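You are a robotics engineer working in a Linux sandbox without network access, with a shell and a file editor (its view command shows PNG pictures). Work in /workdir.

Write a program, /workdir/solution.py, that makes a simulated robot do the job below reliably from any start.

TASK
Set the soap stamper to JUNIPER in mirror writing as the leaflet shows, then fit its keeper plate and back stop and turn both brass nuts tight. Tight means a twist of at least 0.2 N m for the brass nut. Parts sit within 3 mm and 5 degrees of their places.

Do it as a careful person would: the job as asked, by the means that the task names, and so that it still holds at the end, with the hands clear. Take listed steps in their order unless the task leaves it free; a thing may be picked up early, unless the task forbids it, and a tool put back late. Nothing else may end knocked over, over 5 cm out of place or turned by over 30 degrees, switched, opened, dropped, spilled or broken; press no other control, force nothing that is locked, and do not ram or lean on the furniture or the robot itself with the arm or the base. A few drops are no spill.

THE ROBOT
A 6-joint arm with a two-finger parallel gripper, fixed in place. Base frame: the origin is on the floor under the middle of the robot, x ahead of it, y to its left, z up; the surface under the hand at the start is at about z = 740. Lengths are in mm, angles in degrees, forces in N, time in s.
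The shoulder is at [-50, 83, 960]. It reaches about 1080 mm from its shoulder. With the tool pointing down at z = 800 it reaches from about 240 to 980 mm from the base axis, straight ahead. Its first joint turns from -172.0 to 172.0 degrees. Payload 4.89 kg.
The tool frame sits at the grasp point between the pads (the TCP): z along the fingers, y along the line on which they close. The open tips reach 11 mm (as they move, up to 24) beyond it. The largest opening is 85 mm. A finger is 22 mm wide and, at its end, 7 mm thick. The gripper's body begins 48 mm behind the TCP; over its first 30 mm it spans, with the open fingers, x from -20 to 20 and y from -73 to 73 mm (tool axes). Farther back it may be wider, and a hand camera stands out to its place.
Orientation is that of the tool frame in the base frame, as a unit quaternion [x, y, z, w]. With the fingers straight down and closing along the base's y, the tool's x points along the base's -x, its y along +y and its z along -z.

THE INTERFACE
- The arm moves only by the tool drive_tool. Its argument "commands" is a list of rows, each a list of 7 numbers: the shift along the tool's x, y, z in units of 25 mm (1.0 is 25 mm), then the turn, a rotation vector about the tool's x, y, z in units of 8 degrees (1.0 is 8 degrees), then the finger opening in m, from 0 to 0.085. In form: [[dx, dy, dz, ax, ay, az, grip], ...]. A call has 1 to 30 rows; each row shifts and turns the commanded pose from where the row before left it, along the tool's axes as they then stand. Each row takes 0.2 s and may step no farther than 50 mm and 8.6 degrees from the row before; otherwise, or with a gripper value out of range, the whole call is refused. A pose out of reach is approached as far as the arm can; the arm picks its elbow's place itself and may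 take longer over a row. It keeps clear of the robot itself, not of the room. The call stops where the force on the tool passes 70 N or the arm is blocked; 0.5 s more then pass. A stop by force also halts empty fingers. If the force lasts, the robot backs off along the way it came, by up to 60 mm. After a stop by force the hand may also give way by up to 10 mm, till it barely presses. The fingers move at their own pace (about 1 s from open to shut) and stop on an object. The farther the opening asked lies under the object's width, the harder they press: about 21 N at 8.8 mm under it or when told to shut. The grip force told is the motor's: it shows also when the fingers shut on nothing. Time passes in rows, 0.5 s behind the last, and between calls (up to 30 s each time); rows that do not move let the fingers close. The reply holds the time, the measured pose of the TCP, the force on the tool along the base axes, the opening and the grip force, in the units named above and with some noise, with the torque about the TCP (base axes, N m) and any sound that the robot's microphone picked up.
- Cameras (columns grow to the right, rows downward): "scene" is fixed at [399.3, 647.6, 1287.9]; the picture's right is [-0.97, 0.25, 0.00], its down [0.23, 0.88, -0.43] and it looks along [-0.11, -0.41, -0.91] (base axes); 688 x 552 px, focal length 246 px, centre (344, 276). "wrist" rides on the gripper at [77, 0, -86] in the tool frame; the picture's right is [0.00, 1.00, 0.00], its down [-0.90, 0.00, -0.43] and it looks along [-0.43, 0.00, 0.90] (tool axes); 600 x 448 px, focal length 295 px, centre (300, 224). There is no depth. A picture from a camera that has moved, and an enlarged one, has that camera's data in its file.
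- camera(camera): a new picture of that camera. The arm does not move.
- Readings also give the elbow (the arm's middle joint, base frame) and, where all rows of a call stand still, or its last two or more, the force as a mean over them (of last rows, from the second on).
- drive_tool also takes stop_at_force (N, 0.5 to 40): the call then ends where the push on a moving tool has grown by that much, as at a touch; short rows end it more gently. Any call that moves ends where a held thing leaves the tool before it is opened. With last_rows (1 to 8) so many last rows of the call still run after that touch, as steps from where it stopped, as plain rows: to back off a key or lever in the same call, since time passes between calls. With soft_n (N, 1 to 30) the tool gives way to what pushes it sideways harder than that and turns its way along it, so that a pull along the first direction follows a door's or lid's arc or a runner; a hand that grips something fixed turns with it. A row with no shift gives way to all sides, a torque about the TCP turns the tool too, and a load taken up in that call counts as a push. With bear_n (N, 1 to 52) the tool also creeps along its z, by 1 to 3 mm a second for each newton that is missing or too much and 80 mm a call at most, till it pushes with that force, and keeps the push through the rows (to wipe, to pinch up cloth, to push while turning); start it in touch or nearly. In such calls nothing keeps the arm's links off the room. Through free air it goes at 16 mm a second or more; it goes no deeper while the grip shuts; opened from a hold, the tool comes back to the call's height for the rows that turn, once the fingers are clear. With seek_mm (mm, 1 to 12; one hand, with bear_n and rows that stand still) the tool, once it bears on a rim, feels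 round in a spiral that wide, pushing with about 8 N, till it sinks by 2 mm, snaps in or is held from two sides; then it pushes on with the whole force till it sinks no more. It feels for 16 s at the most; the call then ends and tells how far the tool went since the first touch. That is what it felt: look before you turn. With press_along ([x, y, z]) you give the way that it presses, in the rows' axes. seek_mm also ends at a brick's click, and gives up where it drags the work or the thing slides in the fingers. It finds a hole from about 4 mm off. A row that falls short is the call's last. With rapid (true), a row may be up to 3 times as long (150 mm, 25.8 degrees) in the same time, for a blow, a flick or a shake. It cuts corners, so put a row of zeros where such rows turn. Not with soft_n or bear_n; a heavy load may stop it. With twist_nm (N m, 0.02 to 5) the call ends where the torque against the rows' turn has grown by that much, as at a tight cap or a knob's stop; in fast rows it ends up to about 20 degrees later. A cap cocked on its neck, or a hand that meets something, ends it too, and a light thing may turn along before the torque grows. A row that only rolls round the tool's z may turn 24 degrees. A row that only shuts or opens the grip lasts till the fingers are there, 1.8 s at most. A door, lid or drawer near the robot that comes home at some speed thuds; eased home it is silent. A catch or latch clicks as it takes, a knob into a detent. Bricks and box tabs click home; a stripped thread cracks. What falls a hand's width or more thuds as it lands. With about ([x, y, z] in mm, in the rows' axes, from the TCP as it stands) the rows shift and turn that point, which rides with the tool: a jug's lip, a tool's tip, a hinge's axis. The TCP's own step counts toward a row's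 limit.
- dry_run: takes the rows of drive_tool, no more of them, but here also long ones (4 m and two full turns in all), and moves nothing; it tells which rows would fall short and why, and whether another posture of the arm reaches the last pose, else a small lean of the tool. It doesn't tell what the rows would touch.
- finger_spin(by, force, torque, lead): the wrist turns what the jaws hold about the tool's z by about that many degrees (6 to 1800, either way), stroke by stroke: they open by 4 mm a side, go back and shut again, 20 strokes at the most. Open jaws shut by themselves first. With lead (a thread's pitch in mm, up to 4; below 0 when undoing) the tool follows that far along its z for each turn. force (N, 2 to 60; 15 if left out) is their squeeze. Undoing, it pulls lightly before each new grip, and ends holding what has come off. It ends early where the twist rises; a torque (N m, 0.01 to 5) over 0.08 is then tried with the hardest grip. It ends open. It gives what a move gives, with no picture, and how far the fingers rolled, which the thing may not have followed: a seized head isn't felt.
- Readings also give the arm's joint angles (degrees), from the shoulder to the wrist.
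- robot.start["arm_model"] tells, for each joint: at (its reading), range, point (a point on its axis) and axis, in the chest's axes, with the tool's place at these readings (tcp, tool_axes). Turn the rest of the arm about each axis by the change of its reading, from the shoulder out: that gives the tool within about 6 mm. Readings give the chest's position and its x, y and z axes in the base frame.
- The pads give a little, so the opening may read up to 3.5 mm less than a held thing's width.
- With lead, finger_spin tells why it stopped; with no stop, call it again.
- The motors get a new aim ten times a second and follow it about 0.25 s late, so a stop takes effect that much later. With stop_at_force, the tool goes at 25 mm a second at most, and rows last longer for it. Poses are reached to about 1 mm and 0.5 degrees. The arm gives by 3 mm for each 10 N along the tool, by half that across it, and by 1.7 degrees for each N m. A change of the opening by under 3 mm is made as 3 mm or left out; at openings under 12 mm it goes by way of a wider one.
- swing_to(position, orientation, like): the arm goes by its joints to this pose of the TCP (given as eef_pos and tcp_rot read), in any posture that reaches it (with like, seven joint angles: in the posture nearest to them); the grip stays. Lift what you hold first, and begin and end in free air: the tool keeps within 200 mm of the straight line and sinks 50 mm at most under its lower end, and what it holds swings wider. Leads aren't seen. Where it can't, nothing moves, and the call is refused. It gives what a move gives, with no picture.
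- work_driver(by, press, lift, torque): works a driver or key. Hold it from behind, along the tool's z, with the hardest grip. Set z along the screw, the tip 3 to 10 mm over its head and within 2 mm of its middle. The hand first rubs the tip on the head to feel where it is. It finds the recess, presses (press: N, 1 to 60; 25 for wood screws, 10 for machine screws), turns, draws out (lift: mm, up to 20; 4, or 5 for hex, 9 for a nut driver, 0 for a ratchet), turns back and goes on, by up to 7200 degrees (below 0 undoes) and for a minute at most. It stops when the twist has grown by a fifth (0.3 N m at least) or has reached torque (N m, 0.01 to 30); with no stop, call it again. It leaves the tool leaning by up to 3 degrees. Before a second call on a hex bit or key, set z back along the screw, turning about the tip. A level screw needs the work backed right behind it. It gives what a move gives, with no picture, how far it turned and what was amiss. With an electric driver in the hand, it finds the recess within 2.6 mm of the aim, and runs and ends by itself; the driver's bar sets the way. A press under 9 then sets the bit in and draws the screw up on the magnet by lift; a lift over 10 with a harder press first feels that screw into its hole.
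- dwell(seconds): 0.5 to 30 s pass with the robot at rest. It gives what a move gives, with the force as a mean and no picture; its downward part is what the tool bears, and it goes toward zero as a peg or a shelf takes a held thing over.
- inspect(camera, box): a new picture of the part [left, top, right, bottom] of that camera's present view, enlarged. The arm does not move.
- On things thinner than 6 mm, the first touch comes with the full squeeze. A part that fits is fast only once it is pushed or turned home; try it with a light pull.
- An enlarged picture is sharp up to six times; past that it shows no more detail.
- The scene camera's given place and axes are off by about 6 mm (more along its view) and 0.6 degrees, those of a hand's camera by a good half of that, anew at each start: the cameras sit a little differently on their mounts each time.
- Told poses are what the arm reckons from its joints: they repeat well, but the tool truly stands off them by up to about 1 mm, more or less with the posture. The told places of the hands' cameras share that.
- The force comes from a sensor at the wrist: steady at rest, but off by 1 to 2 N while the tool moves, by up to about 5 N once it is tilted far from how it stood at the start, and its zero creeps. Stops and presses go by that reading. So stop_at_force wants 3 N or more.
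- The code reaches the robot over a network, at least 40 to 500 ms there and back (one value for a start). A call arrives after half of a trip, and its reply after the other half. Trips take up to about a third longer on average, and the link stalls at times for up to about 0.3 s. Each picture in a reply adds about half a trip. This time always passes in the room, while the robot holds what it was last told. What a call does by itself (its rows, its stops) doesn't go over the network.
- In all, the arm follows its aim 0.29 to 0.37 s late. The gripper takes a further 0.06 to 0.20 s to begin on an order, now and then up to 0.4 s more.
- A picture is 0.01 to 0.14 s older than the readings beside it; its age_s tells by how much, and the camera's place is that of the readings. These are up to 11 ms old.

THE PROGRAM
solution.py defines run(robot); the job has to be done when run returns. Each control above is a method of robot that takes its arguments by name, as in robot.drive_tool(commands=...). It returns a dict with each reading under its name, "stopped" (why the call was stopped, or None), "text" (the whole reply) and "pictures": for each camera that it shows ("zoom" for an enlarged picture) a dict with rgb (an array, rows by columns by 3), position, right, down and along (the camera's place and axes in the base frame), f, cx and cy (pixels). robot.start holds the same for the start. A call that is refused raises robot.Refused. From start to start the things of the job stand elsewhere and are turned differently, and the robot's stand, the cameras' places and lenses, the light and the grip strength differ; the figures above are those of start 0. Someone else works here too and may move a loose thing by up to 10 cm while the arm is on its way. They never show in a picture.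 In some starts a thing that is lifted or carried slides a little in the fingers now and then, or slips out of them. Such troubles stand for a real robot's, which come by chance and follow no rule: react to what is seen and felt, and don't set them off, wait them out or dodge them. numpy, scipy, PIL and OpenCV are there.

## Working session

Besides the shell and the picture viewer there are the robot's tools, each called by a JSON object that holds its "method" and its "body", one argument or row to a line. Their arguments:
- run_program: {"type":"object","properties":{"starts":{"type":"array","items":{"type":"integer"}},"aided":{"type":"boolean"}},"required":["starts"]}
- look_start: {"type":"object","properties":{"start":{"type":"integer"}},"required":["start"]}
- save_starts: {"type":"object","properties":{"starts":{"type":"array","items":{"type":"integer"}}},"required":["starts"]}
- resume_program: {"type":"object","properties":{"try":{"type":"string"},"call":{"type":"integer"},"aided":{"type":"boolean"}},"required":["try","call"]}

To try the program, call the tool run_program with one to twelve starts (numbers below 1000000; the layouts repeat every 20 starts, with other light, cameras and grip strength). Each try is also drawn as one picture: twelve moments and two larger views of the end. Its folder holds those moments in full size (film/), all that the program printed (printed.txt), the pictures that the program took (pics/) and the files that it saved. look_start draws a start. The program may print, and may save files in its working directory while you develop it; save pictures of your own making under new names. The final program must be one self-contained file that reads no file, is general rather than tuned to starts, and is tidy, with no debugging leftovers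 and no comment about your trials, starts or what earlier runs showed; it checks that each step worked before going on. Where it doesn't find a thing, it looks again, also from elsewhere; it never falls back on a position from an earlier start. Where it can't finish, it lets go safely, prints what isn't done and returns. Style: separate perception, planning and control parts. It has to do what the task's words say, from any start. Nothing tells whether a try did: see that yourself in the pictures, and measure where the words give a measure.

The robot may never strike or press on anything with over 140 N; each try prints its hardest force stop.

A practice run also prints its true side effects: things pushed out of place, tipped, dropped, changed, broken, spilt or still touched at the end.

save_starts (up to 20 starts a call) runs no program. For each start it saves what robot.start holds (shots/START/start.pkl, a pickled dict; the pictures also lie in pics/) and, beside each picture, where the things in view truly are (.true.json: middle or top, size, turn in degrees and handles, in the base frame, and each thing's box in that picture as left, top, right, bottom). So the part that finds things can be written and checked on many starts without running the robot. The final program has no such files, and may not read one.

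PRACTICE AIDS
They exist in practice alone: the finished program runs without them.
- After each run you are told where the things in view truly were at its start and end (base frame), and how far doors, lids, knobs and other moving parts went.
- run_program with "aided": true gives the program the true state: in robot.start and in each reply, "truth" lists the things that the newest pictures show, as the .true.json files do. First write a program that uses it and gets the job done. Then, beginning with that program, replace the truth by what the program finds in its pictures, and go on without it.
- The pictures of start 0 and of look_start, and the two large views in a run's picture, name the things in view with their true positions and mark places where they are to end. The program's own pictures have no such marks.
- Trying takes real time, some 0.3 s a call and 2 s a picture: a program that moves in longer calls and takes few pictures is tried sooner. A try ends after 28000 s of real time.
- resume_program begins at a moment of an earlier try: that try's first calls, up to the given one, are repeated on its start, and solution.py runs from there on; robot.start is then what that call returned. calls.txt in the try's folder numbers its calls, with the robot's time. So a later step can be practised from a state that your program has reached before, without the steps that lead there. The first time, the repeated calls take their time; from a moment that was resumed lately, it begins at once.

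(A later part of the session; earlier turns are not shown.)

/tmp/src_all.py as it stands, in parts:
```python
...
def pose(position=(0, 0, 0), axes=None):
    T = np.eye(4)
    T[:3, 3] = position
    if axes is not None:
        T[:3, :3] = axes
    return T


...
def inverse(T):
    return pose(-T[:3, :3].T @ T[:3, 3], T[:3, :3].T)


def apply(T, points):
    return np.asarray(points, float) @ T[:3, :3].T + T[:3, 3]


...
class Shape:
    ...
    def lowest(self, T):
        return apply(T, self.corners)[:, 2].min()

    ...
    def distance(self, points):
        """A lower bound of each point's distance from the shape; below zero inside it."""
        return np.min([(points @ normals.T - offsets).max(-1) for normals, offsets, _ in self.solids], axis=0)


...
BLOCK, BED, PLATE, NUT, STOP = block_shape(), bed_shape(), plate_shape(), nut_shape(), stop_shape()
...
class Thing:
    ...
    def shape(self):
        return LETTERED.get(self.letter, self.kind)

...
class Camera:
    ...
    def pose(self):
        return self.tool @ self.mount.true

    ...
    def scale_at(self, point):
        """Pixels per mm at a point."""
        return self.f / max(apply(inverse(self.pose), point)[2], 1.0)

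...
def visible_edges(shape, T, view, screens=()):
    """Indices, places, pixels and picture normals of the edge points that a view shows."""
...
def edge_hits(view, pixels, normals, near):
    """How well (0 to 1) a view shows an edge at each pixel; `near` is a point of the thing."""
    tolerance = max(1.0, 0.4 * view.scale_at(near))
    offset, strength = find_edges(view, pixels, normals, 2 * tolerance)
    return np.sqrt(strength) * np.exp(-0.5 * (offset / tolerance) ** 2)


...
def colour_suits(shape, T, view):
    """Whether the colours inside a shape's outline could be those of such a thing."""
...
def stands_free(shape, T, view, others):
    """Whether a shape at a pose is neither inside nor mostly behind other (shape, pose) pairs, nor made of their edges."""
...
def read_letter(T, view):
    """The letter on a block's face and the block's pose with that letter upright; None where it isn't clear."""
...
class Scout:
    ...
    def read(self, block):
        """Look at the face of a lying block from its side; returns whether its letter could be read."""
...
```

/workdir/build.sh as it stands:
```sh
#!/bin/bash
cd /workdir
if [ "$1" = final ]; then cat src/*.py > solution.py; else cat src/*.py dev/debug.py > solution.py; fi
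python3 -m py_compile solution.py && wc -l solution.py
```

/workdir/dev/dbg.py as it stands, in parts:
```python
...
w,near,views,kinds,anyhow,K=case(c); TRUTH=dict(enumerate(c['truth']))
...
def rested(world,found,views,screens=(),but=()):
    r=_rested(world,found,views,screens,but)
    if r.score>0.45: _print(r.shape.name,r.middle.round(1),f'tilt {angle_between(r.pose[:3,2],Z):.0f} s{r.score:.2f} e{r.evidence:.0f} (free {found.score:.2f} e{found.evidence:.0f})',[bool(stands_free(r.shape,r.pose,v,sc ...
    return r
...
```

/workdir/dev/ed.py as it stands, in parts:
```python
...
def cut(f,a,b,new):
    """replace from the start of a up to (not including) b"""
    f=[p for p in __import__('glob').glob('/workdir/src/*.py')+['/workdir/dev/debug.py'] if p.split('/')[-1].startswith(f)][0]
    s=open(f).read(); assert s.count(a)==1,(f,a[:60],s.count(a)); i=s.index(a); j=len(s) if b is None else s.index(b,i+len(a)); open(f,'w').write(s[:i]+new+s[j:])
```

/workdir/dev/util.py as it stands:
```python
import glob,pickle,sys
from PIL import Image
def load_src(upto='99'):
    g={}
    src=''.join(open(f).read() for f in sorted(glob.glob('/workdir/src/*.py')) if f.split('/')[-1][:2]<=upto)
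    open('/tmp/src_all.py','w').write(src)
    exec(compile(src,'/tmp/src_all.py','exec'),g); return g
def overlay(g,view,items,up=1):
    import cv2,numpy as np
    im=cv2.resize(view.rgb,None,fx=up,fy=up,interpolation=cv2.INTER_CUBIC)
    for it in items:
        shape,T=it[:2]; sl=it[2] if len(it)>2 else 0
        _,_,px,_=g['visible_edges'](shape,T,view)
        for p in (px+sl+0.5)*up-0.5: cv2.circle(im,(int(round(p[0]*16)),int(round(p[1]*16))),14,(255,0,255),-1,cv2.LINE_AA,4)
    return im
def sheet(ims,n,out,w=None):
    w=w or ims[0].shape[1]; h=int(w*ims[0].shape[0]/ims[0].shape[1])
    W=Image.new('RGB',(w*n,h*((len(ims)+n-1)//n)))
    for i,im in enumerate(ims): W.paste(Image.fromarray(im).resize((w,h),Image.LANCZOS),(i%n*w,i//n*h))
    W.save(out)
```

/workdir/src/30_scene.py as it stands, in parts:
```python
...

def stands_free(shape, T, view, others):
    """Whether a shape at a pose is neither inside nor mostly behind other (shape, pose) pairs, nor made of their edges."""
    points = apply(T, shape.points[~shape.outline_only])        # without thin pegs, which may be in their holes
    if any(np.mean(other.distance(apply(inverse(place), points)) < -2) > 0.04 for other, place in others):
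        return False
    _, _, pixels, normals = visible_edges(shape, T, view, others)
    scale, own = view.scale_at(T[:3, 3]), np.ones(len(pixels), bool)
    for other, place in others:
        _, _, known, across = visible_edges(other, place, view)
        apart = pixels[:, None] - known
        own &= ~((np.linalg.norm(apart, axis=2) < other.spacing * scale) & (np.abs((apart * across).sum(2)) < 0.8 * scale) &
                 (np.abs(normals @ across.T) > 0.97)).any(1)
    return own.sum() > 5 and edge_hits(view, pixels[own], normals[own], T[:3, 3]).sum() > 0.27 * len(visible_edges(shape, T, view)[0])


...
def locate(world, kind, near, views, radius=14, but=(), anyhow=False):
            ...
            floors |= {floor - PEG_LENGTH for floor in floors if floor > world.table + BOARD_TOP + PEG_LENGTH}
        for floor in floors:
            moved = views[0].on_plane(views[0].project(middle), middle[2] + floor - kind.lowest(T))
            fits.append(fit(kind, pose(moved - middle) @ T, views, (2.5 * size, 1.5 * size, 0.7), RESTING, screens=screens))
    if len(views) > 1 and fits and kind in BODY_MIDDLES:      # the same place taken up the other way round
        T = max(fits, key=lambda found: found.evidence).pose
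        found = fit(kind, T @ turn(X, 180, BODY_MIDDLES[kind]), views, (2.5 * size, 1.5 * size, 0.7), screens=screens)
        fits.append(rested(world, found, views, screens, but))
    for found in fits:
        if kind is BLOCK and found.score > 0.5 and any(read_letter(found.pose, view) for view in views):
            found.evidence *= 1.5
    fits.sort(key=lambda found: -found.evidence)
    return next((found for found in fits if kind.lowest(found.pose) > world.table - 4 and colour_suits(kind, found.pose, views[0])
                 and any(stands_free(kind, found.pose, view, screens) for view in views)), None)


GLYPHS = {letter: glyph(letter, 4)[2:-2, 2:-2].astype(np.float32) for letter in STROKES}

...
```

```bash
cd /workdir && cat src/70_job.py; cat dev/debug.py; cat dev/reg.py dev/dbg.py dev/ed.py dev/l.sh
```

```text
# =============================================================================
# The job: doing
# =============================================================================

class Seat:
    """A part's place: its pose in the bed's frame."""

    def __init__(self, name, kind, T, letter=None):
        self.name, self.kind, self.pose, self.letter = name, kind, T, letter


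# Seen from the front of the bed, the word runs from the right.
BLOCK_SEATS = [Seat(f"block {letter}", BLOCK, shift(POCKET_END - (slot + 0.5) * BLOCK_WIDTH, 0, BED_TOP), letter)
               for slot, letter in enumerate(WORD)]
PLATE_SEAT = Seat("keeper plate", PLATE, shift(z=FRAME_TOP))
NUT_SEATS = [Seat(f"{name} nut", NUT, shift(side * STUD_X, 0, FRAME_TOP + PLATE_THICKNESS))
             for name, side in (("right", 1), ("left", -1))]
STOP_SEAT = Seat("back stop", STOP, shift(0, STOP_Y, BED_TOP - PEG_LENGTH))

TIGHTENING_TORQUE = 0.32        # N m
RUN_DOWN = 1700                 # so far a nut turns on its stud and is still loose
TRIES = 14                      # for each step


class Hand:
    """Takes things, sets them down and lowers them into seats."""

    def __init__(self, scout):
        self.scout, self.world, self.pilot = scout, scout.world, scout.pilot
        self.arm, self.planner = self.pilot.arm, self.pilot.planner

    # -- taking and setting down ----------------------------------------------

    def reach_for(self, thing, grasp, track):
        """Bring the open fingers down round a thing, seen anew by `track`; returns where they should then be."""
        arm = self.arm
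        for _ in range(3):
            planned = thing.pose @ grasp.tool
            self.pilot.go(planned @ shift(z=-HOVER), grasp.opening)
            track(thing)
            goal = thing.pose @ grasp.tool
            if gap_between(planned, goal)[0] < 4:
                break
        arm.move([goal @ shift(z=-42)])
        if arm.feel(goal @ shift(z=-20), 7, step=5) > 6 or arm.feel(goal, 7, step=4) > 3:
            arm.move([goal @ shift(z=-HOVER)], step=15)
            if not thing.seat:
                self.scout.lose(thing)
            raise Mishap(f"the fingers met something at the {thing.name}")
        return goal

    def take(self, thing, T, grasp, measure=False):
        """Grasp and lift a thing, given the twin pose that the grasp is meant for."""
        arm = self.arm
        thing.pose = T
        goal = self.reach_for(thing, grasp, self.scout.track)
        arm.fingers(grasp.width - 12)
        missed = (inverse(arm.pose) @ goal)[:3, 3] * (1, 0, 1)
        arm.load, arm.hold, arm.width = thing, shift(*missed) @ inverse(grasp.tool), arm.gap
        if not -4.5 < arm.gap - grasp.width < 2.5 or (measure and not self.scout.track_load(self.scout.load_views(), False)):
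            self.let_go(grasp.opening)
            self.scout.lose(thing)
            raise Mishap(f"the fingers missed the {thing.name}")
        arm.move([lifted(arm.pose, 18)], step=6)

    def let_go(self, opening=0.0):
        """Open the fingers and draw them back along their length."""
        arm = self.arm
        arm.load = None
        arm.fingers(max(opening, arm.gap + 12))
        arm.move([arm.pose @ shift(z=-HOVER)], step=15)

    def set_down(self, T):
        """Put what the hand holds on the mat at a pose, and see how it has come to rest."""
        arm, thing = self.arm, self.arm.load
        self.pilot.go(lifted(T, 30) @ inverse(arm.hold))
        arm.move([lifted(T, 14) @ inverse(arm.hold)], step=8)
        arm.feel(lifted(T, -4) @ inverse(arm.hold), 3)
        self.let_go()
        self.scout.lose(thing)
        self.scout.glance(apply(T, thing.kind.middle), [thing.kind])

    def turn_up(self, thing):
        """Move a thing to the open mat, as far upright as one grasp turns it; or else what keeps the hand from it.

        Returns whether there was a way to do either.
        """
        plan = self.planner.turning(thing)
        if plan is None:
            obstacle = self.planner.obstacle(thing)
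            return bool(obstacle) and self.turn_up(obstacle)
        T, grasp, goal = plan
        self.take(thing, T, grasp)
        self.set_down(goal)
        return True

    def get_clear(self):
        """Rise from wherever a mishap has left the hand, and put what it holds on the mat."""
        arm = self.arm
        if arm.pose[2, 3] < self.world.table + 130:
            arm.move([lifted(arm.pose, 35)], step=8)
        if arm.load:
            grasp, thing = Grasp(inverse(arm.hold), arm.width), arm.load
            ups = sorted((up for up, _ in STANCES[thing.kind]), key=lambda up: -up @ thing.pose[2, :3])
            for up in ups:
                if (goal := self.planner.placing(thing, grasp, up, thing.middle)) is not None:
                    return self.set_down(goal)
            raise Mishap(f"there is no place to put the {thing.name}")

    def put_down_here(self):
        """Lower what the hand holds until it rests on something, and let go."""
        self.arm.feel(lifted(self.arm.pose, self.world.table - self.arm.pose[2, 3]), 3, step=4)
        self.let_go()

    # -- lowering parts into seats, given as poses in the bed's frame -----------

    def tool_for(self, seat, up=0.0):
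        """The tool's pose that brings the thing in the hand to a seat, or so far above it."""
        return lifted(self.world.bed.pose @ seat, up) @ inverse(self.arm.hold)

    def height_over(self, seat):
        return self.arm.load.pose[2, 3] - (self.world.bed.pose @ seat)[2, 3]

    def line_up(self, seat, height):
        """Hold the part over its seat and measure it and the bed from there."""
        arm, scout, thing = self.arm, self.scout, self.arm.load
        for _ in range(4):
            self.pilot.go(self.tool_for(seat, height))
            views = scout.load_views()
            if not scout.track_load(views, True):
                raise Mishap(f"the {thing.name} has shifted in the hand")
            if not scout.track_bed(views if len(views) > 1 else [*views, scout.eyes.wide()]):
                scout.find_bed()
                continue
            distance, angle = gap_between(arm.pose, self.tool_for(seat, height))
            if distance < 5 and angle < 4:
                arm.move([self.tool_for(seat, height - 1)], step=5)
                return
        raise Mishap(f"the {thing.name} could not be lined up")

    def lower(self, seat, heights, force):
        """Lower the part towards a seat step by step; returns how far above the seat it is then.

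        The steps do not turn the tool: the wrist's joints stick, and would jump.
        """
        arm = self.arm
        for height in heights:
            for _ in range(2):
                way = lifted(self.world.bed.pose @ seat, height)[:3, 3] - arm.load.pose[:3, 3]
                if arm.feel(shift(*way) @ arm.pose, force) < 1.5 or self.height_over(seat) < 1:
                    break
            if self.height_over(seat) > max(height, 0) + 2:
                break
        return self.height_over(seat)

    def insert(self, seat, rim, end, force):
        """Lower the part through an opening `rim` above its seat to `end` above it, feeling for the way where it catches."""
        deep_enough = max(0.3 * rim, 0.5 * (rim + end) if end > 2 else 0)
        if self.lower(seat, (rim + 4, rim + 1.5, end), force) > deep_enough:
            self.arm.seek(force + 2, 2.5)
        if self.height_over(seat) > deep_enough:
            raise Jammed(f"the {self.arm.load.name} did not go in")


class Job:
    """The steps of the task."""

    def __init__(self, robot):
        self.refused = robot.Refused
        self.world = World(table=740.0)
        self.arm = Arm(robot)
        self.eyes = Eyes(robot, self.arm)
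        self.planner = Planner(self.world, Kinematics(robot.start), self.eyes.mount)
        self.pilot = Pilot(self.arm, self.planner)
        self.scout = Scout(self.world, self.eyes, self.pilot)
        self.hand = Hand(self.scout)
        self.surveyed = False
        self.row_in_doubt = False
        self.tight = set()          # seats

    # -- choosing a part and putting it in its place ----------------------------

    def candidate(self, seat):
        """The likeliest loose thing for a seat; a lying block with its letter unread may be any."""
        things = [thing for thing in self.world.all(seat.kind) if not thing.seat and
                  (thing.letter == seat.letter or (thing.letter is None and (thing.tilt > 45 or not thing.sure)))]
        return max(things, key=lambda thing: (thing.letter == seat.letter, thing.score), default=None)

    def strays(self):
        """The loose things that lie on the bed, from its left end on."""
        things = [(self.world.on_bed(thing)[:3, 3], thing) for thing in self.world.things if thing.kind in SMALL and not thing.seat]
        return [thing for (x, y, _), thing in sorted(things, key=lambda item: item[0][0]) if abs(x) < 110 and abs(y) < 50]

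    def install(self, seat):
        """Find a seat's part and put it there, or else do one of the things that have to come first."""
        thing = self.scout.find(lambda: self.candidate(seat))
        if thing.letter != seat.letter and self.scout.read(thing):
            return
        in_the_way = self.planner.burdens(thing) + self.strays()
        for other in in_the_way if in_the_way != [thing] else ():
            if self.hand.turn_up(other):
                return
        if thing.letter == seat.letter and (plan := self.planner.fitting(thing, self.world.bed.pose @ seat.pose)):
            self.hand.take(thing, *plan, measure=True)
            {BLOCK: self.put_block, PLATE: self.put_plate, NUT: self.put_nut, STOP: self.put_stop}[seat.kind](seat)
        elif not self.hand.turn_up(thing):
            thing.sure = False
            raise Mishap(f"the {thing.name} cannot be reached")

    def leave(self, seat):
        """Let go of a part on its seat, draw back and see that it sits there."""
        world, thing = self.world, self.arm.load
        local = world.on_bed(thing)
        self.hand.let_go()
        thing.pose, thing.seat = world.bed.pose @ shift(*local[:2, 3], seat.pose[2, 3]) @ turn(Z, heading(local[:3, 0])), seat
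        self.scout.follow_bed()
        self.scout.track(thing)
        distance, angle = gap_between(world.on_bed(thing), seat.pose)
        if distance > 2.6 or angle > 4:
            thing.seat = None
            raise Jammed(f"the {thing.name} does not sit right")

    def row_end(self):
        """Where along the pocket the blocks that are in it end."""
        row = [self.world.on_bed(block)[0, 3] for block in self.world.all(BLOCK) if block.seat]
        return min(row) - BLOCK_WIDTH / 2 if row else POCKET_END

    def put_block(self, seat):
        """Lower a block a little apart from the one before it, then slide it up to that one."""
        hand, arm, block = self.hand, self.arm, self.arm.load
        end = self.row_end()
        play = end + POCKET_END - BLOCK_WIDTH
        apart, entry = (shift(end - BLOCK_WIDTH / 2 - gap, 0, BED_TOP) for gap in (2.3, min(2.3, play / 2)))
        hand.line_up(apart, BLOCK_TOP + 4)
        hand.lower(apart, [NECK_TOP - 3], 6)
        hand.insert(entry, FRAME_TOP - BED_TOP, 1.0, 7)
        if seat is not BLOCK_SEATS[-1]:
            if hand.height_over(seat.pose) < 0.5 or arm.stopped:
                arm.move([lifted(arm.pose, 1.2)])       # off the pocket's floor, whose friction would feel like the next block
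            short = seat.pose[0, 3] - self.world.on_bed(block)[0, 3]
            arm.feel(shift(*self.world.bed.pose[:3, 0] * (short + 1.2)) @ arm.pose, 5, step=1)
        self.leave(seat)
        self.row_in_doubt = seat is BLOCK_SEATS[-1]
        if seat is BLOCK_SEATS[-2] and self.row_end() + POCKET_END < BLOCK_WIDTH + 0.6:
            block.seat = None
            raise Mishap("the row leaves no room for the last block")

    def check_row(self):
        """Read the row; a block that is not as it should be, and all after it, count as loose again."""
        row = [block for block in map(self.world.seated, BLOCK_SEATS) if block]
        doubtful = self.scout.unconfirmed(row)
        for block in row[min(map(row.index, doubtful), default=len(row)):]:
            block.seat, block.sure = None, block not in doubtful
        self.row_in_doubt = False

    def put_plate(self, seat):
        self.hand.line_up(seat.pose, STUD_TOP - FRAME_TOP + 9)
        self.hand.insert(seat.pose, STUD_TOP - FRAME_TOP, -1.5, 6)
        self.leave(seat)

    def put_stop(self, seat):
        self.hand.line_up(seat.pose, PEG_LENGTH + 14)
        self.hand.insert(seat.pose, PEG_LENGTH, -2.0, 8)
        self.leave(seat)

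    # -- the nuts ---------------------------------------------------------------

    def facing_base(self, T, tool):
        """A nut's pose T turned about its axis so that a tool that holds it has its camera towards the robot."""
        return T @ turn(Z, self.pilot.azimuth_of_base(T[:3, 3]) - heading((T @ tool)[:3, 0]))

    def put_nut(self, seat):
        """Set a nut on its stud and run it most of the way down."""
        hand, arm, nut, bed = self.hand, self.arm, self.arm.load, self.world.bed
        place = inverse(bed.pose) @ self.facing_base(bed.pose @ seat.pose, inverse(arm.hold))
        stud = STUD_TOP - place[2, 3]
        hand.line_up(place, stud + 12)
        hand.insert(place, stud, stud - 6, 4)
        nut.seat, arm.load, rolled = seat, None, 0
        while rolled < RUN_DOWN - 90 and not (rolled and arm.stopped):
            rolled += max(arm.spin(RUN_DOWN - rolled, torque=0.08), 200)
        nut.pose = lifted(nut.pose, -THREAD_PITCH * rolled / 360)
        hand.let_go()
        self.scout.track_nut(nut)

    def tighten(self, seat):
        """Turn a nut until it holds the torque, and see that it is then down on the plate."""
        hand, arm, nut = self.hand, self.arm, self.world.seated(seat)
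        grasp = fitting_grasps(NUT)[0]
        nut.pose = self.facing_base(nut.pose, grasp.tool)
        hand.reach_for(nut, grasp, self.scout.track_nut)
        rolled = arm.spin(1080, torque=TIGHTENING_TORQUE, force=45)
        holds = "torque asked" in (arm.stopped or "")
        nut.pose = lifted(nut.pose, -THREAD_PITCH * rolled / 360)
        hand.let_go()
        height = self.scout.track_nut(nut)
        if holds and height < 1.5:
            self.tight.add(seat)
        elif holds:         # it binds on the way: ease it back before the next try
            hand.reach_for(nut, grasp, self.scout.track_nut)
            arm.spin(-360)
            hand.let_go()

    # -- the whole --------------------------------------------------------------

    def survey(self):
        self.scout.survey()
        self.surveyed = True

    def undone(self):
        """What is not done yet, in order, each with the action that takes it further."""
        steps = [] if self.surveyed else [("the parts are not found", self.survey)]
        steps += [("the word is not checked", self.check_row)] * self.row_in_doubt
        steps += [(f"the {seat.name} is not in place", functools.partial(self.install, seat))
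                  for seat in (*BLOCK_SEATS, PLATE_SEAT, *NUT_SEATS, STOP_SEAT) if not self.world.seated(seat)]
        return steps + [(f"the {seat.name} is not tight", functools.partial(self.tighten, seat))
                        for seat in NUT_SEATS if seat not in self.tight]

    def attempt(self, *actions):
        """Run actions until one of them goes wrong; returns whether none did."""
        try:
            for action in actions:
                action()
        except (Mishap, self.refused) as mishap:
            print("Mishap:", mishap)
            if isinstance(mishap, Slipped):
                self.scout.lose(mishap.thing)
            if isinstance(mishap, Jammed) and not self.world.seated(PLATE_SEAT):
                self.row_in_doubt = True
            return False
        return True

    def park(self):
        self.pilot.go(shift(430, self.arm.pose[1, 3], self.world.table + 280) @ DOWN)

    def run(self):
        tries, well = collections.Counter(), True
        while (steps := self.undone()) and tries[steps[0][0]] < TRIES:
            lack, action = steps[0]
            tries[lack] += 1
            well = self.attempt(action) if well else self.attempt(self.hand.get_clear, action)
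        if not well and not self.attempt(self.hand.get_clear) and self.arm.load:
            self.attempt(self.hand.put_down_here)
        self.attempt(self.park)
        print("Not done: " + "; ".join(lack for lack, _ in steps) if steps else "The stamper is set and its nuts are tight.")


def run(robot):
    Job(robot).run()


# ---- development aids (not part of the final program) ----
import time, traceback, pickle
np.set_printoptions(precision=2, suppress=True, linewidth=200)
TRUTH = {}
class Proxy:
    def __init__(self, robot):
        self._r, self.start, self.Refused, self.n = robot, robot.start, robot.Refused, 0
        self.log = []
        self.take(robot.start)
    def take(self, rep):
        self.log.append({k: ({n: {a: b for a, b in p.items() if a != 'rgb'} for n, p in v.items()} if k == 'pictures' else v) for k, v in rep.items()})
        for t in rep.get('truth') or []:
            key = t['name']
            if 'nut' in key:
                key = min((k for k in TRUTH if 'nut' in k and np.linalg.norm(np.subtract(TRUTH[k]['centre'], t['centre'])) < 20), default=None) or key + str(len(TRUTH))
            TRUTH[key] = t
    def __getattr__(self, name):
        def call(**kw):
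            rep = getattr(self._r, name)(**kw); self.n += 1; self.take(rep)
            if name == 'drive_tool' and (rep['stopped'] or set(kw) - {'commands'}) or name in ('finger_spin',):
                opts = {k: v for k, v in kw.items() if k not in ('commands', 'press_along')}
                say(f"    {name} {opts} stop={(rep['stopped'] or '')[11:45]} F={rep['force']} Tz={rep['wrist_torque'][2]} p={rep['eef_pos']} gap={rep['finger_gap']}")
                if name == 'finger_spin' or 'seek_mm' in kw or 'twist_nm' in kw: say('      ' + ' | '.join(l for l in rep['text'].split('\n') if not any(l.startswith(k) for k in ('t:', 'mean force', 'eef_pos', 'tcp_rot', 'force', 'wrist_t', 'finger_gap', 'gripper_f', 'joint', 'elbow', 'chest')))[:400])
            return rep
        return call
PROXY = None
LOG = open('log.txt', 'w')
def say(*a): print(f'[{PROXY.n}]', *a, file=LOG, flush=True)
import builtins; _print = builtins.print
def print(*a, **k):
    _print(*a, **k)
    if 'file' not in k: _print('>>>', f'[{PROXY.n}]', *a, file=LOG, flush=True)
def versus(thing):
    if not TRUTH or thing is None: return ''
    t = min((t for t in TRUTH.values() if 'yaw' in t), key=lambda t: np.linalg.norm(np.subtract(t['centre'], thing.middle)))
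    return f"~{t['name'][:9]} d={thing.middle - t['centre']} tilt {t['tilt']} dyaw {(heading(thing.pose[:3, 0]) - t['yaw'] + 180) % 360 - 180:.1f}"
def describe(thing):
    return None if thing is None else f"{thing.name} {thing.middle.round(1)} tilt {thing.tilt:.0f} s{thing.score:.2f} {versus(thing)}"
def wrap(cls, name, after=None, before=None):
    f = getattr(cls, name)
    def g(self, *a, **k):
        if before: before(self, *a, **k)
        r = f(self, *a, **k)
        if after: after(self, r, *a, **k)
        return r
    setattr(cls, name, g)
def in_bed(world, T):
    L = inverse(world.one(BED).pose) @ T
    return f"{L[:3, 3]} r{np.degrees(rotvec_of(L)).round(1)}"
wrap(Scout, 'calibrate', lambda s, r: say('mount', s.eyes.mount.error[:3, 3], np.degrees(rotvec_of(s.eyes.mount.error)), 'bed', s.world.one(BED).pose[:3, 3], versus(s.world.one(BED))))
wrap(Scout, 'survey', lambda s, r: [say('  ', describe(t), 'sure' * bool(t.sure)) for t in s.world.things if t.kind not in SMALL] and say('dismissed', len(s.dismissed)))
wrap(Scout, 'examine', lambda s, r, p, *a, **k: say('examine', p.round(0), '->', describe(r)))
wrap(Scout, 'glance', lambda s, r, p, *a, **k: r and say('  glance', describe(r), 'sure' * r.sure))
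wrap(Scout, 'look_over', before=lambda s, p, *a, **k: say('look_over', p.round(0), a))
wrap(Scout, 'track', lambda s, r, t: say('  track', describe(t), in_bed(s.world, t.pose) if t.seat else ''))
wrap(Scout, 'track_nut', lambda s, r, t: say(f'  nut height {r:.1f}', describe(t)))
wrap(Scout, 'unconfirmed', lambda s, r, row: say('  row doubtful', [b.letter for b in r], np.array([s.world.on_bed(b)[0, 3] for b in row])))
wrap(Scout, 'read', lambda s, r, t: say('  read', describe(t)))
wrap(Scout, 'lose', lambda s, r, t: say('  lose', describe(t)))
wrap(Scout, 'track_bed', lambda s, r, v: say('  bed', r, s.world.one(BED).pose[:3, 3], f"{heading(s.world.one(BED).pose[:3, 0]):.2f} s{s.world.one(BED).score:.2f}"))
def _tl(s, *a, **k): s._h = s.arm.hold
def _tl2(s, r, *a, **k):
    D = s.arm.hold @ inverse(s._h)
    say('  load', apply(s.arm.hold, s.arm.load.kind.middle) - apply(s._h, s.arm.load.kind.middle), np.degrees(rotvec_of(D)).round(1), f's{s.arm.load.score:.2f}', versus(s.arm.load)[10:])
wrap(Scout, 'track_load', _tl2, _tl)
wrap(Hand, 'take', None, lambda s, t, T, g, **k: say('TAKE', describe(t), f"lean {angle_between((T @ g.tool)[:3, 2], -Z):.0f} w{g.width} o{g.opening} cpu {time.process_time():.0f}"))
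wrap(Hand, 'set_down', before=lambda s, T: say('SET', T[:3, 3].round(0), f"lean {angle_between((T @ inverse(s.arm.hold))[:3, 2], -Z):.0f}"))
def _feel(s, r, *a, **k):
    if s.load and JOB.world.bed and np.linalg.norm(s.load.middle - JOB.world.bed.middle) < 130: say('    at', in_bed(JOB.world, s.load.pose))
wrap(Arm, 'feel', _feel); wrap(Arm, 'seek', _feel)
CASES = []
_recognise = recognise
def recognise(world, near, views, kinds, anyhow=False):
    t = _recognise(world, near, views, kinds, anyhow)
    CASES.append(dict(things=[(x.kind.name, x.pose.copy(), x.letter) for x in world.things], table=world.table, near=np.array(near),
                      calls=[v.call for v in views], gaps=[v.gap for v in views], told=views[0].mount.told, error=views[0].mount.error.copy(),
                      kinds=[k.name for k in kinds], anyhow=anyhow, result=t and (t.kind.name, t.pose.copy(), t.letter, t.score), truth=list(TRUTH.values())))
    return t
def _viewed(s, r, *a): r.call, r.gap = PROXY.n, s.arm.gap
wrap(Eyes, 'view', _viewed)
def run(robot):
    global PROXY, JOB
    PROXY = Proxy(robot); JOB = Job(PROXY)
    try:
        JOB.run()
    except BaseException:
        print(''.join(traceback.format_exc().splitlines(True)[-5:])); say(traceback.format_exc())
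    pickle.dump(PROXY.log, open('replies.pkl', 'wb'))
    pickle.dump(CASES, open('cases.pkl', 'wb'))
    say('end; cpu', round(time.process_time()))
"""reg.py RUN.. : re-run recorded recognise() cases with the present source; prints those that changed (ALL=1: all)."""
import sys,os,time
runs=sys.argv[1:]
def case(c):
    K={k.name:k for k in (BLOCK,NUT,STOP,PLATE,BED,TYPE_BOARD,FITTINGS_BOARD,LEAFLET)}
    w=World(c['table']); w.things=[Thing(K[n],T,l) for n,T,l in c['things']]
    m=Mount(c['told']); m.error=c['error']
    return w,c['near'],[View(pic(k),m,[(hand_shape(g),np.eye(4))]) for k,g in zip(c['calls'],c['gaps'])],[K[n] for n in c['kinds']],c['anyhow'],K
for RUN in runs:
    exec(open('/workdir/dev/replay.py').read())
    n=0
    for c in pickle.load(open(f'runs/{RUN}/cases.pkl','rb')):
        if os.environ.get('CALL') and int(os.environ['CALL']) not in c['calls']: continue
        *args,K=case(c); t=_recognise(*args); TRUTH=dict(enumerate(c['truth'])); n+=1
        o=c['result']
        if o: x=Thing(K[o[0]],o[1],o[2]); x.score=o[3]; o=x
        if os.environ.get('ALL') or bool(o)!=bool(t) or (o and (o.kind is not t.kind or o.letter!=t.letter or difference(o.kind,o.pose,t.pose)>2)):
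            _print(RUN[4:],c['calls'],'OLD',(describe(o) or '-')[:62],'\n      NEW',describe(t))
        if os.environ.get('CALL'): sheet([ov(v,[(t.shape,t.pose)] if t else []) for v in args[2]],2,'/tmp/a.png',600)
    _print(RUN,n,'cases')
import sys,os
RUN=sys.argv[1]; call=int(sys.argv[2]); src=open('/workdir/dev/reg.py').read()
exec(src[src.index('def case'):src.index('for RUN in')]); exec(open('/workdir/dev/replay.py').read())
c=[c for c in pickle.load(open(f'runs/{RUN}/cases.pkl','rb')) if call in c['calls']][0]
w,near,views,kinds,anyhow,K=case(c); TRUTH=dict(enumerate(c['truth']))
_rested=rested
def own(shape,T,view,others):
    _, _, pixels, normals = visible_edges(shape, T, view, others)
    scale, own = view.scale_at(T[:3, 3]), np.ones(len(pixels), bool)
    for other, place in others:
        _, _, known, across = visible_edges(other, place, view)
        apart = pixels[:, None] - known
        own &= ~((np.linalg.norm(apart, axis=2) < other.spacing * scale) & (np.abs((apart * across).sum(2)) < 0.8 * scale) & (np.abs(normals @ across.T) > 0.97)).any(1)
    n=len(visible_edges(shape, T, view)[0])
    return f"{len(pixels)/n:.2f}/{own.sum()/n:.2f}/{edge_hits(view, pixels[own], normals[own], T[:3, 3]).sum()/n:.2f}" if own.any() else '-'
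def rested(world,found,views,screens=(),but=()):
    r=_rested(world,found,views,screens,but)
    if r.score>0.45: _print(r.shape.name,r.middle.round(1),f'tilt {angle_between(r.pose[:3,2],Z):.0f} s{r.score:.2f} e{r.evidence:.0f} (free {found.score:.2f} e{found.evidence:.0f})',[bool(stands_free(r.shape,r.pose,v,screens)) for v in views],colour_suits(r.shape,r.pose,views[0]),[own(r.shape,r.pose,v,screens) for v in views])
    return r
t=_recognise(w,near,views,kinds,anyhow); _print(describe(t))
sheet([ov(v,[(t.shape,t.pose)] if t else []) for v in views],2,'/tmp/a.png',600)
def sub(f,a,b):
    f=[p for p in __import__('glob').glob('/workdir/src/*.py')+['/workdir/dev/debug.py'] if p.split('/')[-1].startswith(f)][0]
    s=open(f).read(); assert s.count(a)==1,(f,a[:60],s.count(a)); open(f,'w').write(s.replace(a,b))
def cut(f,a,b,new):
    """replace from the start of a up to (not including) b"""
    f=[p for p in __import__('glob').glob('/workdir/src/*.py')+['/workdir/dev/debug.py'] if p.split('/')[-1].startswith(f)][0]
    s=open(f).read(); assert s.count(a)==1,(f,a[:60],s.count(a)); i=s.index(a); j=len(s) if b is None else s.index(b,i+len(a)); open(f,'w').write(s[:i]+new+s[j:])
#!/bin/bash
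# compact log view: l.sh RUN [from] [to]
awk -v a=${2:-0} -v b=${3:-99999} '{ if (match($0,/\[[0-9]+\]/)) n=substr($0,RSTART+1,RLENGTH-2)+0; if (n>=a && n<=b) print }' /workdir/runs/$1/log.txt | sed -e "s/drive_tool {'stop_at_force': \([0-9]*\)}/feel\1/" -e 's/: the force on the tool ch[a-z ]*//' -e 's/  */ /g' -e 's/ Tz=[-0-9.]* p=.*gap=/ gap=/' | grep -v 'feel[57] stop= ' | cut -c1-${W:-150}
```

```bash
cd /workdir && cat dev/replay.py && python dev/dbg.py 015_start1 35 && python dev/dbg.py 015_start1 39
```

```text
"""exec this with RUN set; gives the source's names, and replay(upto) that runs the job on recorded replies."""
import sys,os,glob,pickle; sys.path.insert(0,'/workdir/dev')
from PIL import Image
from util import overlay as _ov, sheet
os.makedirs('/tmp/replay',exist_ok=True); os.chdir('/tmp/replay')
_src=open(f'/workdir/runs/{RUN}/solution.py').read() if globals().get('OLD') else ''.join(open(f).read() for f in sorted(glob.glob('/workdir/src/*.py'))+['/workdir/dev/debug.py'])
open('/tmp/src_all.py','w').write(_src); exec(compile(_src,'/tmp/src_all.py','exec'))
os.chdir('/workdir')
REPLIES=pickle.load(open(f'runs/{RUN}/replies.pkl','rb'))
_files=sorted(glob.glob(f'runs/{RUN}/pics/*.png'))
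for _r in REPLIES:
    for _n,_p in sorted(_r.get('pictures',{}).items()): _p['file']=_files.pop(0)
def load(k):
    r=REPLIES[k]
    for p in r.get('pictures',{}).values(): p['rgb']=np.array(Image.open(p['file']).convert('RGB'))
    return r
def pic(k): return next(iter(load(k)['pictures'].values()))
class Halt(BaseException): pass
class Fake:
    Refused=RuntimeError
    def __init__(s,upto): s.start=load(0); s.k=0; s.upto=upto
    def __getattr__(s,name):
        def call(**kw):
            s.k+=1
            if s.k>s.upto or s.k>=len(REPLIES): raise Halt
            return load(s.k)
        return call
def replay(upto):
    global PROXY,JOB
    PROXY=Proxy(Fake(upto)); JOB=Job(PROXY)
    try: JOB.run()
    except Halt: pass
    return JOB
def ov(view,items,up=1): return _ov(globals(),view,items,up)
back stop [639.7 -99.5 775.6] tilt 0 s0.76 e142 (free 0.80 e138) [True, True] True ['1.00/0.84/0.66', '0.99/0.99/0.69']
back stop [639.9 -99.4 785.5] tilt 179 s0.73 e144 (free 0.73 e144) [True, True] True ['0.98/0.84/0.56', '0.98/0.98/0.70']
back stop [639.7 -99.5 775.6] tilt 0 s0.76 e142 (free 0.80 e136) [True, True] True ['1.00/0.84/0.65', '0.99/0.99/0.69']
back stop [639.7 -99.5 775.6] tilt 0 s0.76 e142 (free 0.80 e134) [True, True] True ['1.00/0.84/0.66', '0.99/0.99/0.69']
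back stop [639.7 -99.5 775.6] tilt 0 s0.76 e142 (free 0.80 e137) [True, True] True ['1.00/0.84/0.66', '0.99/0.99/0.69']
back stop [639.9 -99.4 785.5] tilt 179 s0.73 ~back stop d=[-0.12  0.58  9.46] tilt 0 dyaw -179.8
block [553.5 -67.2 774.6] tilt 120 s0.51 e35 (free 0.51 e35) [False, True] True ['1.00/0.74/0.20', '1.00/0.88/0.52']
block [558.  -64.5 766.3] tilt 28 s0.55 e60 (free 0.55 e60) [False, True] True ['0.90/0.57/0.20', '1.00/0.83/0.53']
block [557.5 -70.  768.5] tilt 74 s0.66 e60 (free 0.66 e60) [False, True] True ['0.89/0.56/0.15', '1.00/0.93/0.38']
block [555.3 -64.5 772.3] tilt 29 s0.52 e35 (free 0.52 e35) [True, False] True ['0.91/0.66/0.28', '1.00/0.49/0.14']
block [556.4 -68.7 770.3] tilt 101 s0.61 e65 (free 0.61 e65) [False, True] True ['1.00/0.72/0.22', '1.00/0.91/0.32']
block [557.5 -69.8 768.5] tilt 75 s0.65 e59 (free 0.65 e59) [False, True] True ['0.89/0.56/0.15', '1.00/0.93/0.39']
block [554.  -67.7 774.5] tilt 128 s0.51 e39 (free 0.51 e39) [False, False] True ['1.00/0.38/0.11', '1.00/0.66/0.24']
block [555.7 -65.7 771.2] tilt 114 s0.55 e40 (free 0.55 e40) [True, False] True ['0.96/0.55/0.30', '1.00/0.56/0.11']
block [557.5 -69.8 768.4] tilt 75 s0.65 e59 (free 0.65 e59) [False, True] True ['0.89/0.56/0.15', '1.00/0.93/0.39']
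block [556.4 -68.7 770.3] tilt 101 s0.61 ~keeper pl d=[-3.6  31.28  6.27] tilt 0 dyaw -89.2
```

```bash
cd /workdir && cat > /tmp/e.py <<'EOF'
exec(open('/workdir/dev/ed.py').read())
cut('30','def stands_free(','def rested(','''def stands_free(shape, T, views, others):
    """Whether a shape at a pose is neither inside nor mostly behind other (shape, pose) pairs, nor made of their edges."""
    points = apply(T, shape.points[~shape.outline_only])        # without thin pegs, which may be in their holes
    if any(np.mean(other.distance(apply(inverse(place), points)) < -2) > 0.04 for other, place in others):
        return False
    hits = shown = whole = 0
    for view in views:
        _, _, pixels, normals = visible_edges(shape, T, view, others)
        scale, own = view.scale_at(T[:3, 3]), np.ones(len(pixels), bool)
        for other, place in others:
            _, _, known, across = visible_edges(other, place, view)
            apart = pixels[:, None] - known
            own &= ~((np.linalg.norm(apart, axis=2) < other.spacing * scale) & (np.abs(normals @ across.T) > 0.97) &
                     (np.abs((apart * across).sum(2)) < 0.8 * scale)).any(1)
        if own.sum() > 5:
            hits += edge_hits(view, pixels[own], normals[own], T[:3, 3]).sum()
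        shown, whole = shown + len(pixels), whole + len(visible_edges(shape, T, view)[0])
    return hits > 0.27 * whole and (len(views) == 1 or hits > 0.42 * shown)


''')
cut('30','''    for found in fits:
        if kind is BLOCK and found.score > 0.5''','GLYPHS = ','''
    def merit(found):
        lettered = kind is BLOCK and found.score > 0.5 and any(read_letter(found.pose, view) for view in views)
        return found.evidence * found.score ** 2 * (1.5 if lettered else 1.15 if found.pose[2, 2] > 0.99 else 1)
    return next((found for found in sorted(fits, key=merit, reverse=True) if kind.lowest(found.pose) > world.table - 4 and
                 colour_suits(kind, found.pose, views[0]) and stands_free(kind, found.pose, views, screens)), None)


''')
EOF
python /tmp/e.py && sed -i 's/\[bool(stands_free(r.shape,r.pose,v,screens)) for v in views\]/bool(stands_free(r.shape,r.pose,views,screens))/' dev/dbg.py && (python dev/reg.py 015_start1 015_start3 > /tmp/r1.txt 2>&1 & python dev/reg.py 015_start5 015_start7 > /tmp/r2.txt 2>&1; wait; cat /tmp/r1.txt /tmp/r2.txt | cut -c1-170)
```

```text
start1 [29] OLD block [544.1 -75.9 778. ] tilt 106 s0.52 ~keeper pl d=[-15.89  
      NEW None
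start1 [31] OLD back stop [ 524.1 -169.2  764.8] tilt 0 s0.52 ~keeper pl d=[-3 
      NEW None
start1 [33, 35] OLD back stop [639.9 -99.4 785.5] tilt 179 s0.73 ~back stop d=[-0. 
      NEW back stop [639.7 -99.5 775.6] tilt 0 s0.76 ~back stop d=[-0.32  0.52 -0.41] tilt 0 dyaw -179.9
start1 [37, 39] OLD block [556.4 -68.7 770.3] tilt 101 s0.61 ~keeper pl d=[-3.6  3 
      NEW None
start1 [41, 43] OLD back stop [ 519.9 -130.3  808.5] tilt 164 s0.50 ~keeper pl d=[ 
      NEW None
start1 [45, 47] OLD block [ 532.  -155.4  758.6] tilt 116 s0.53 ~keeper pl d=[-27. 
      NEW None
start1 [67] OLD block [565.5 275.3 765.8] tilt 90 s0.50 ~letter a  d=[  0.46 - 
      NEW None
015_start1 37 cases
start3 [40, 42] OLD block [ 590.5 -108.1  765.4] tilt 129 s0.57 ~keeper pl d=[ 0.5 
      NEW block [ 588.1 -109.2  769.3] tilt 119 s0.56 ~keeper pl d=[-1.87 21.85  5.32] tilt 0 dyaw -90.0
015_start3 30 cases
start5 [70] OLD block [567.7 502.1 746.3] tilt 90 s0.52 ~letter p  d=[ 3.68 11 
      NEW None
015_start5 35 cases
start7 [34] OLD back stop [ 674.6 -142.   755.5] tilt 90 s0.60 ~brass nut d=[3 
      NEW None
start7 [44, 46] OLD back stop [680.1 -77.2 787. ] tilt 22 s0.58 ~keeper pl d=[ 20. 
      NEW None
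start7 [58] OLD block [644.6 -68.6 777.8] tilt 106 s0.50 ~keeper pl d=[-15.43  
      NEW None
015_start7 37 cases
```

```bash
cd /workdir && ./build.sh && CALL=67 ALL=1 python dev/reg.py 015_start1 | cut -c1-200; W=170 dev/l.sh 015_start1 60 85
```

```text
2269 solution.py
start1 [67] OLD block [565.5 275.3 765.8] tilt 90 s0.50 ~letter a  d=[  0.46 - 
      NEW None
015_start1 1 cases
[60] glance block E [617.9 495. 762.5] tilt 0 s0.86 ~letter e d=[-1.07 1.05 -0.53] tilt 0 dyaw -0.5 sure
[61] glance block L [564. 487. 762.5] tilt 0 s0.90 ~letter l d=[-1. 0.98 -0.53] tilt 0 dyaw -0.4 sure
[62] glance block N [634.5 349. 762. ] tilt 0 s0.84 ~letter n d=[-0.54 1. -1.01] tilt 0 dyaw -179.7 sure
[63] glance block P [510.1 546.6 753.5] tilt 0 s0.87 ~letter p d=[-0.92 0.61 -0.48] tilt 0 dyaw 0.3 sure
[64] glance block J [538.2 385.9 762. ] tilt 0 s0.86 ~letter j d=[-0.78 0.93 -0.97] tilt 0 dyaw -0.6 sure
[65] glance block U [561. 556.1 762.5] tilt 0 s0.88 ~letter u d=[-1.04 1.1 -0.53] tilt 0 dyaw -1.4 sure
[66] glance block [507. 326.2 746.8] tilt 90 s0.77 ~letter r d=[-1.03 0.19 -0.21] tilt 90 dyaw -77.0 
[67] glance block [565.5 275.3 765.8] tilt 90 s0.50 ~letter a d=[ 0.46 -72.69 2.76] tilt 0 dyaw -32.2 
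[75] examine [507. 326. 747.] -> block [507.7 326.5 746.8] tilt 90 s0.76 ~letter r d=[-0.27 0.54 -0.18] tilt 90 dyaw 4.5
[79] examine [565. 275. 766.] -> None
[79] look_over [588. 521. 744.] ()
```

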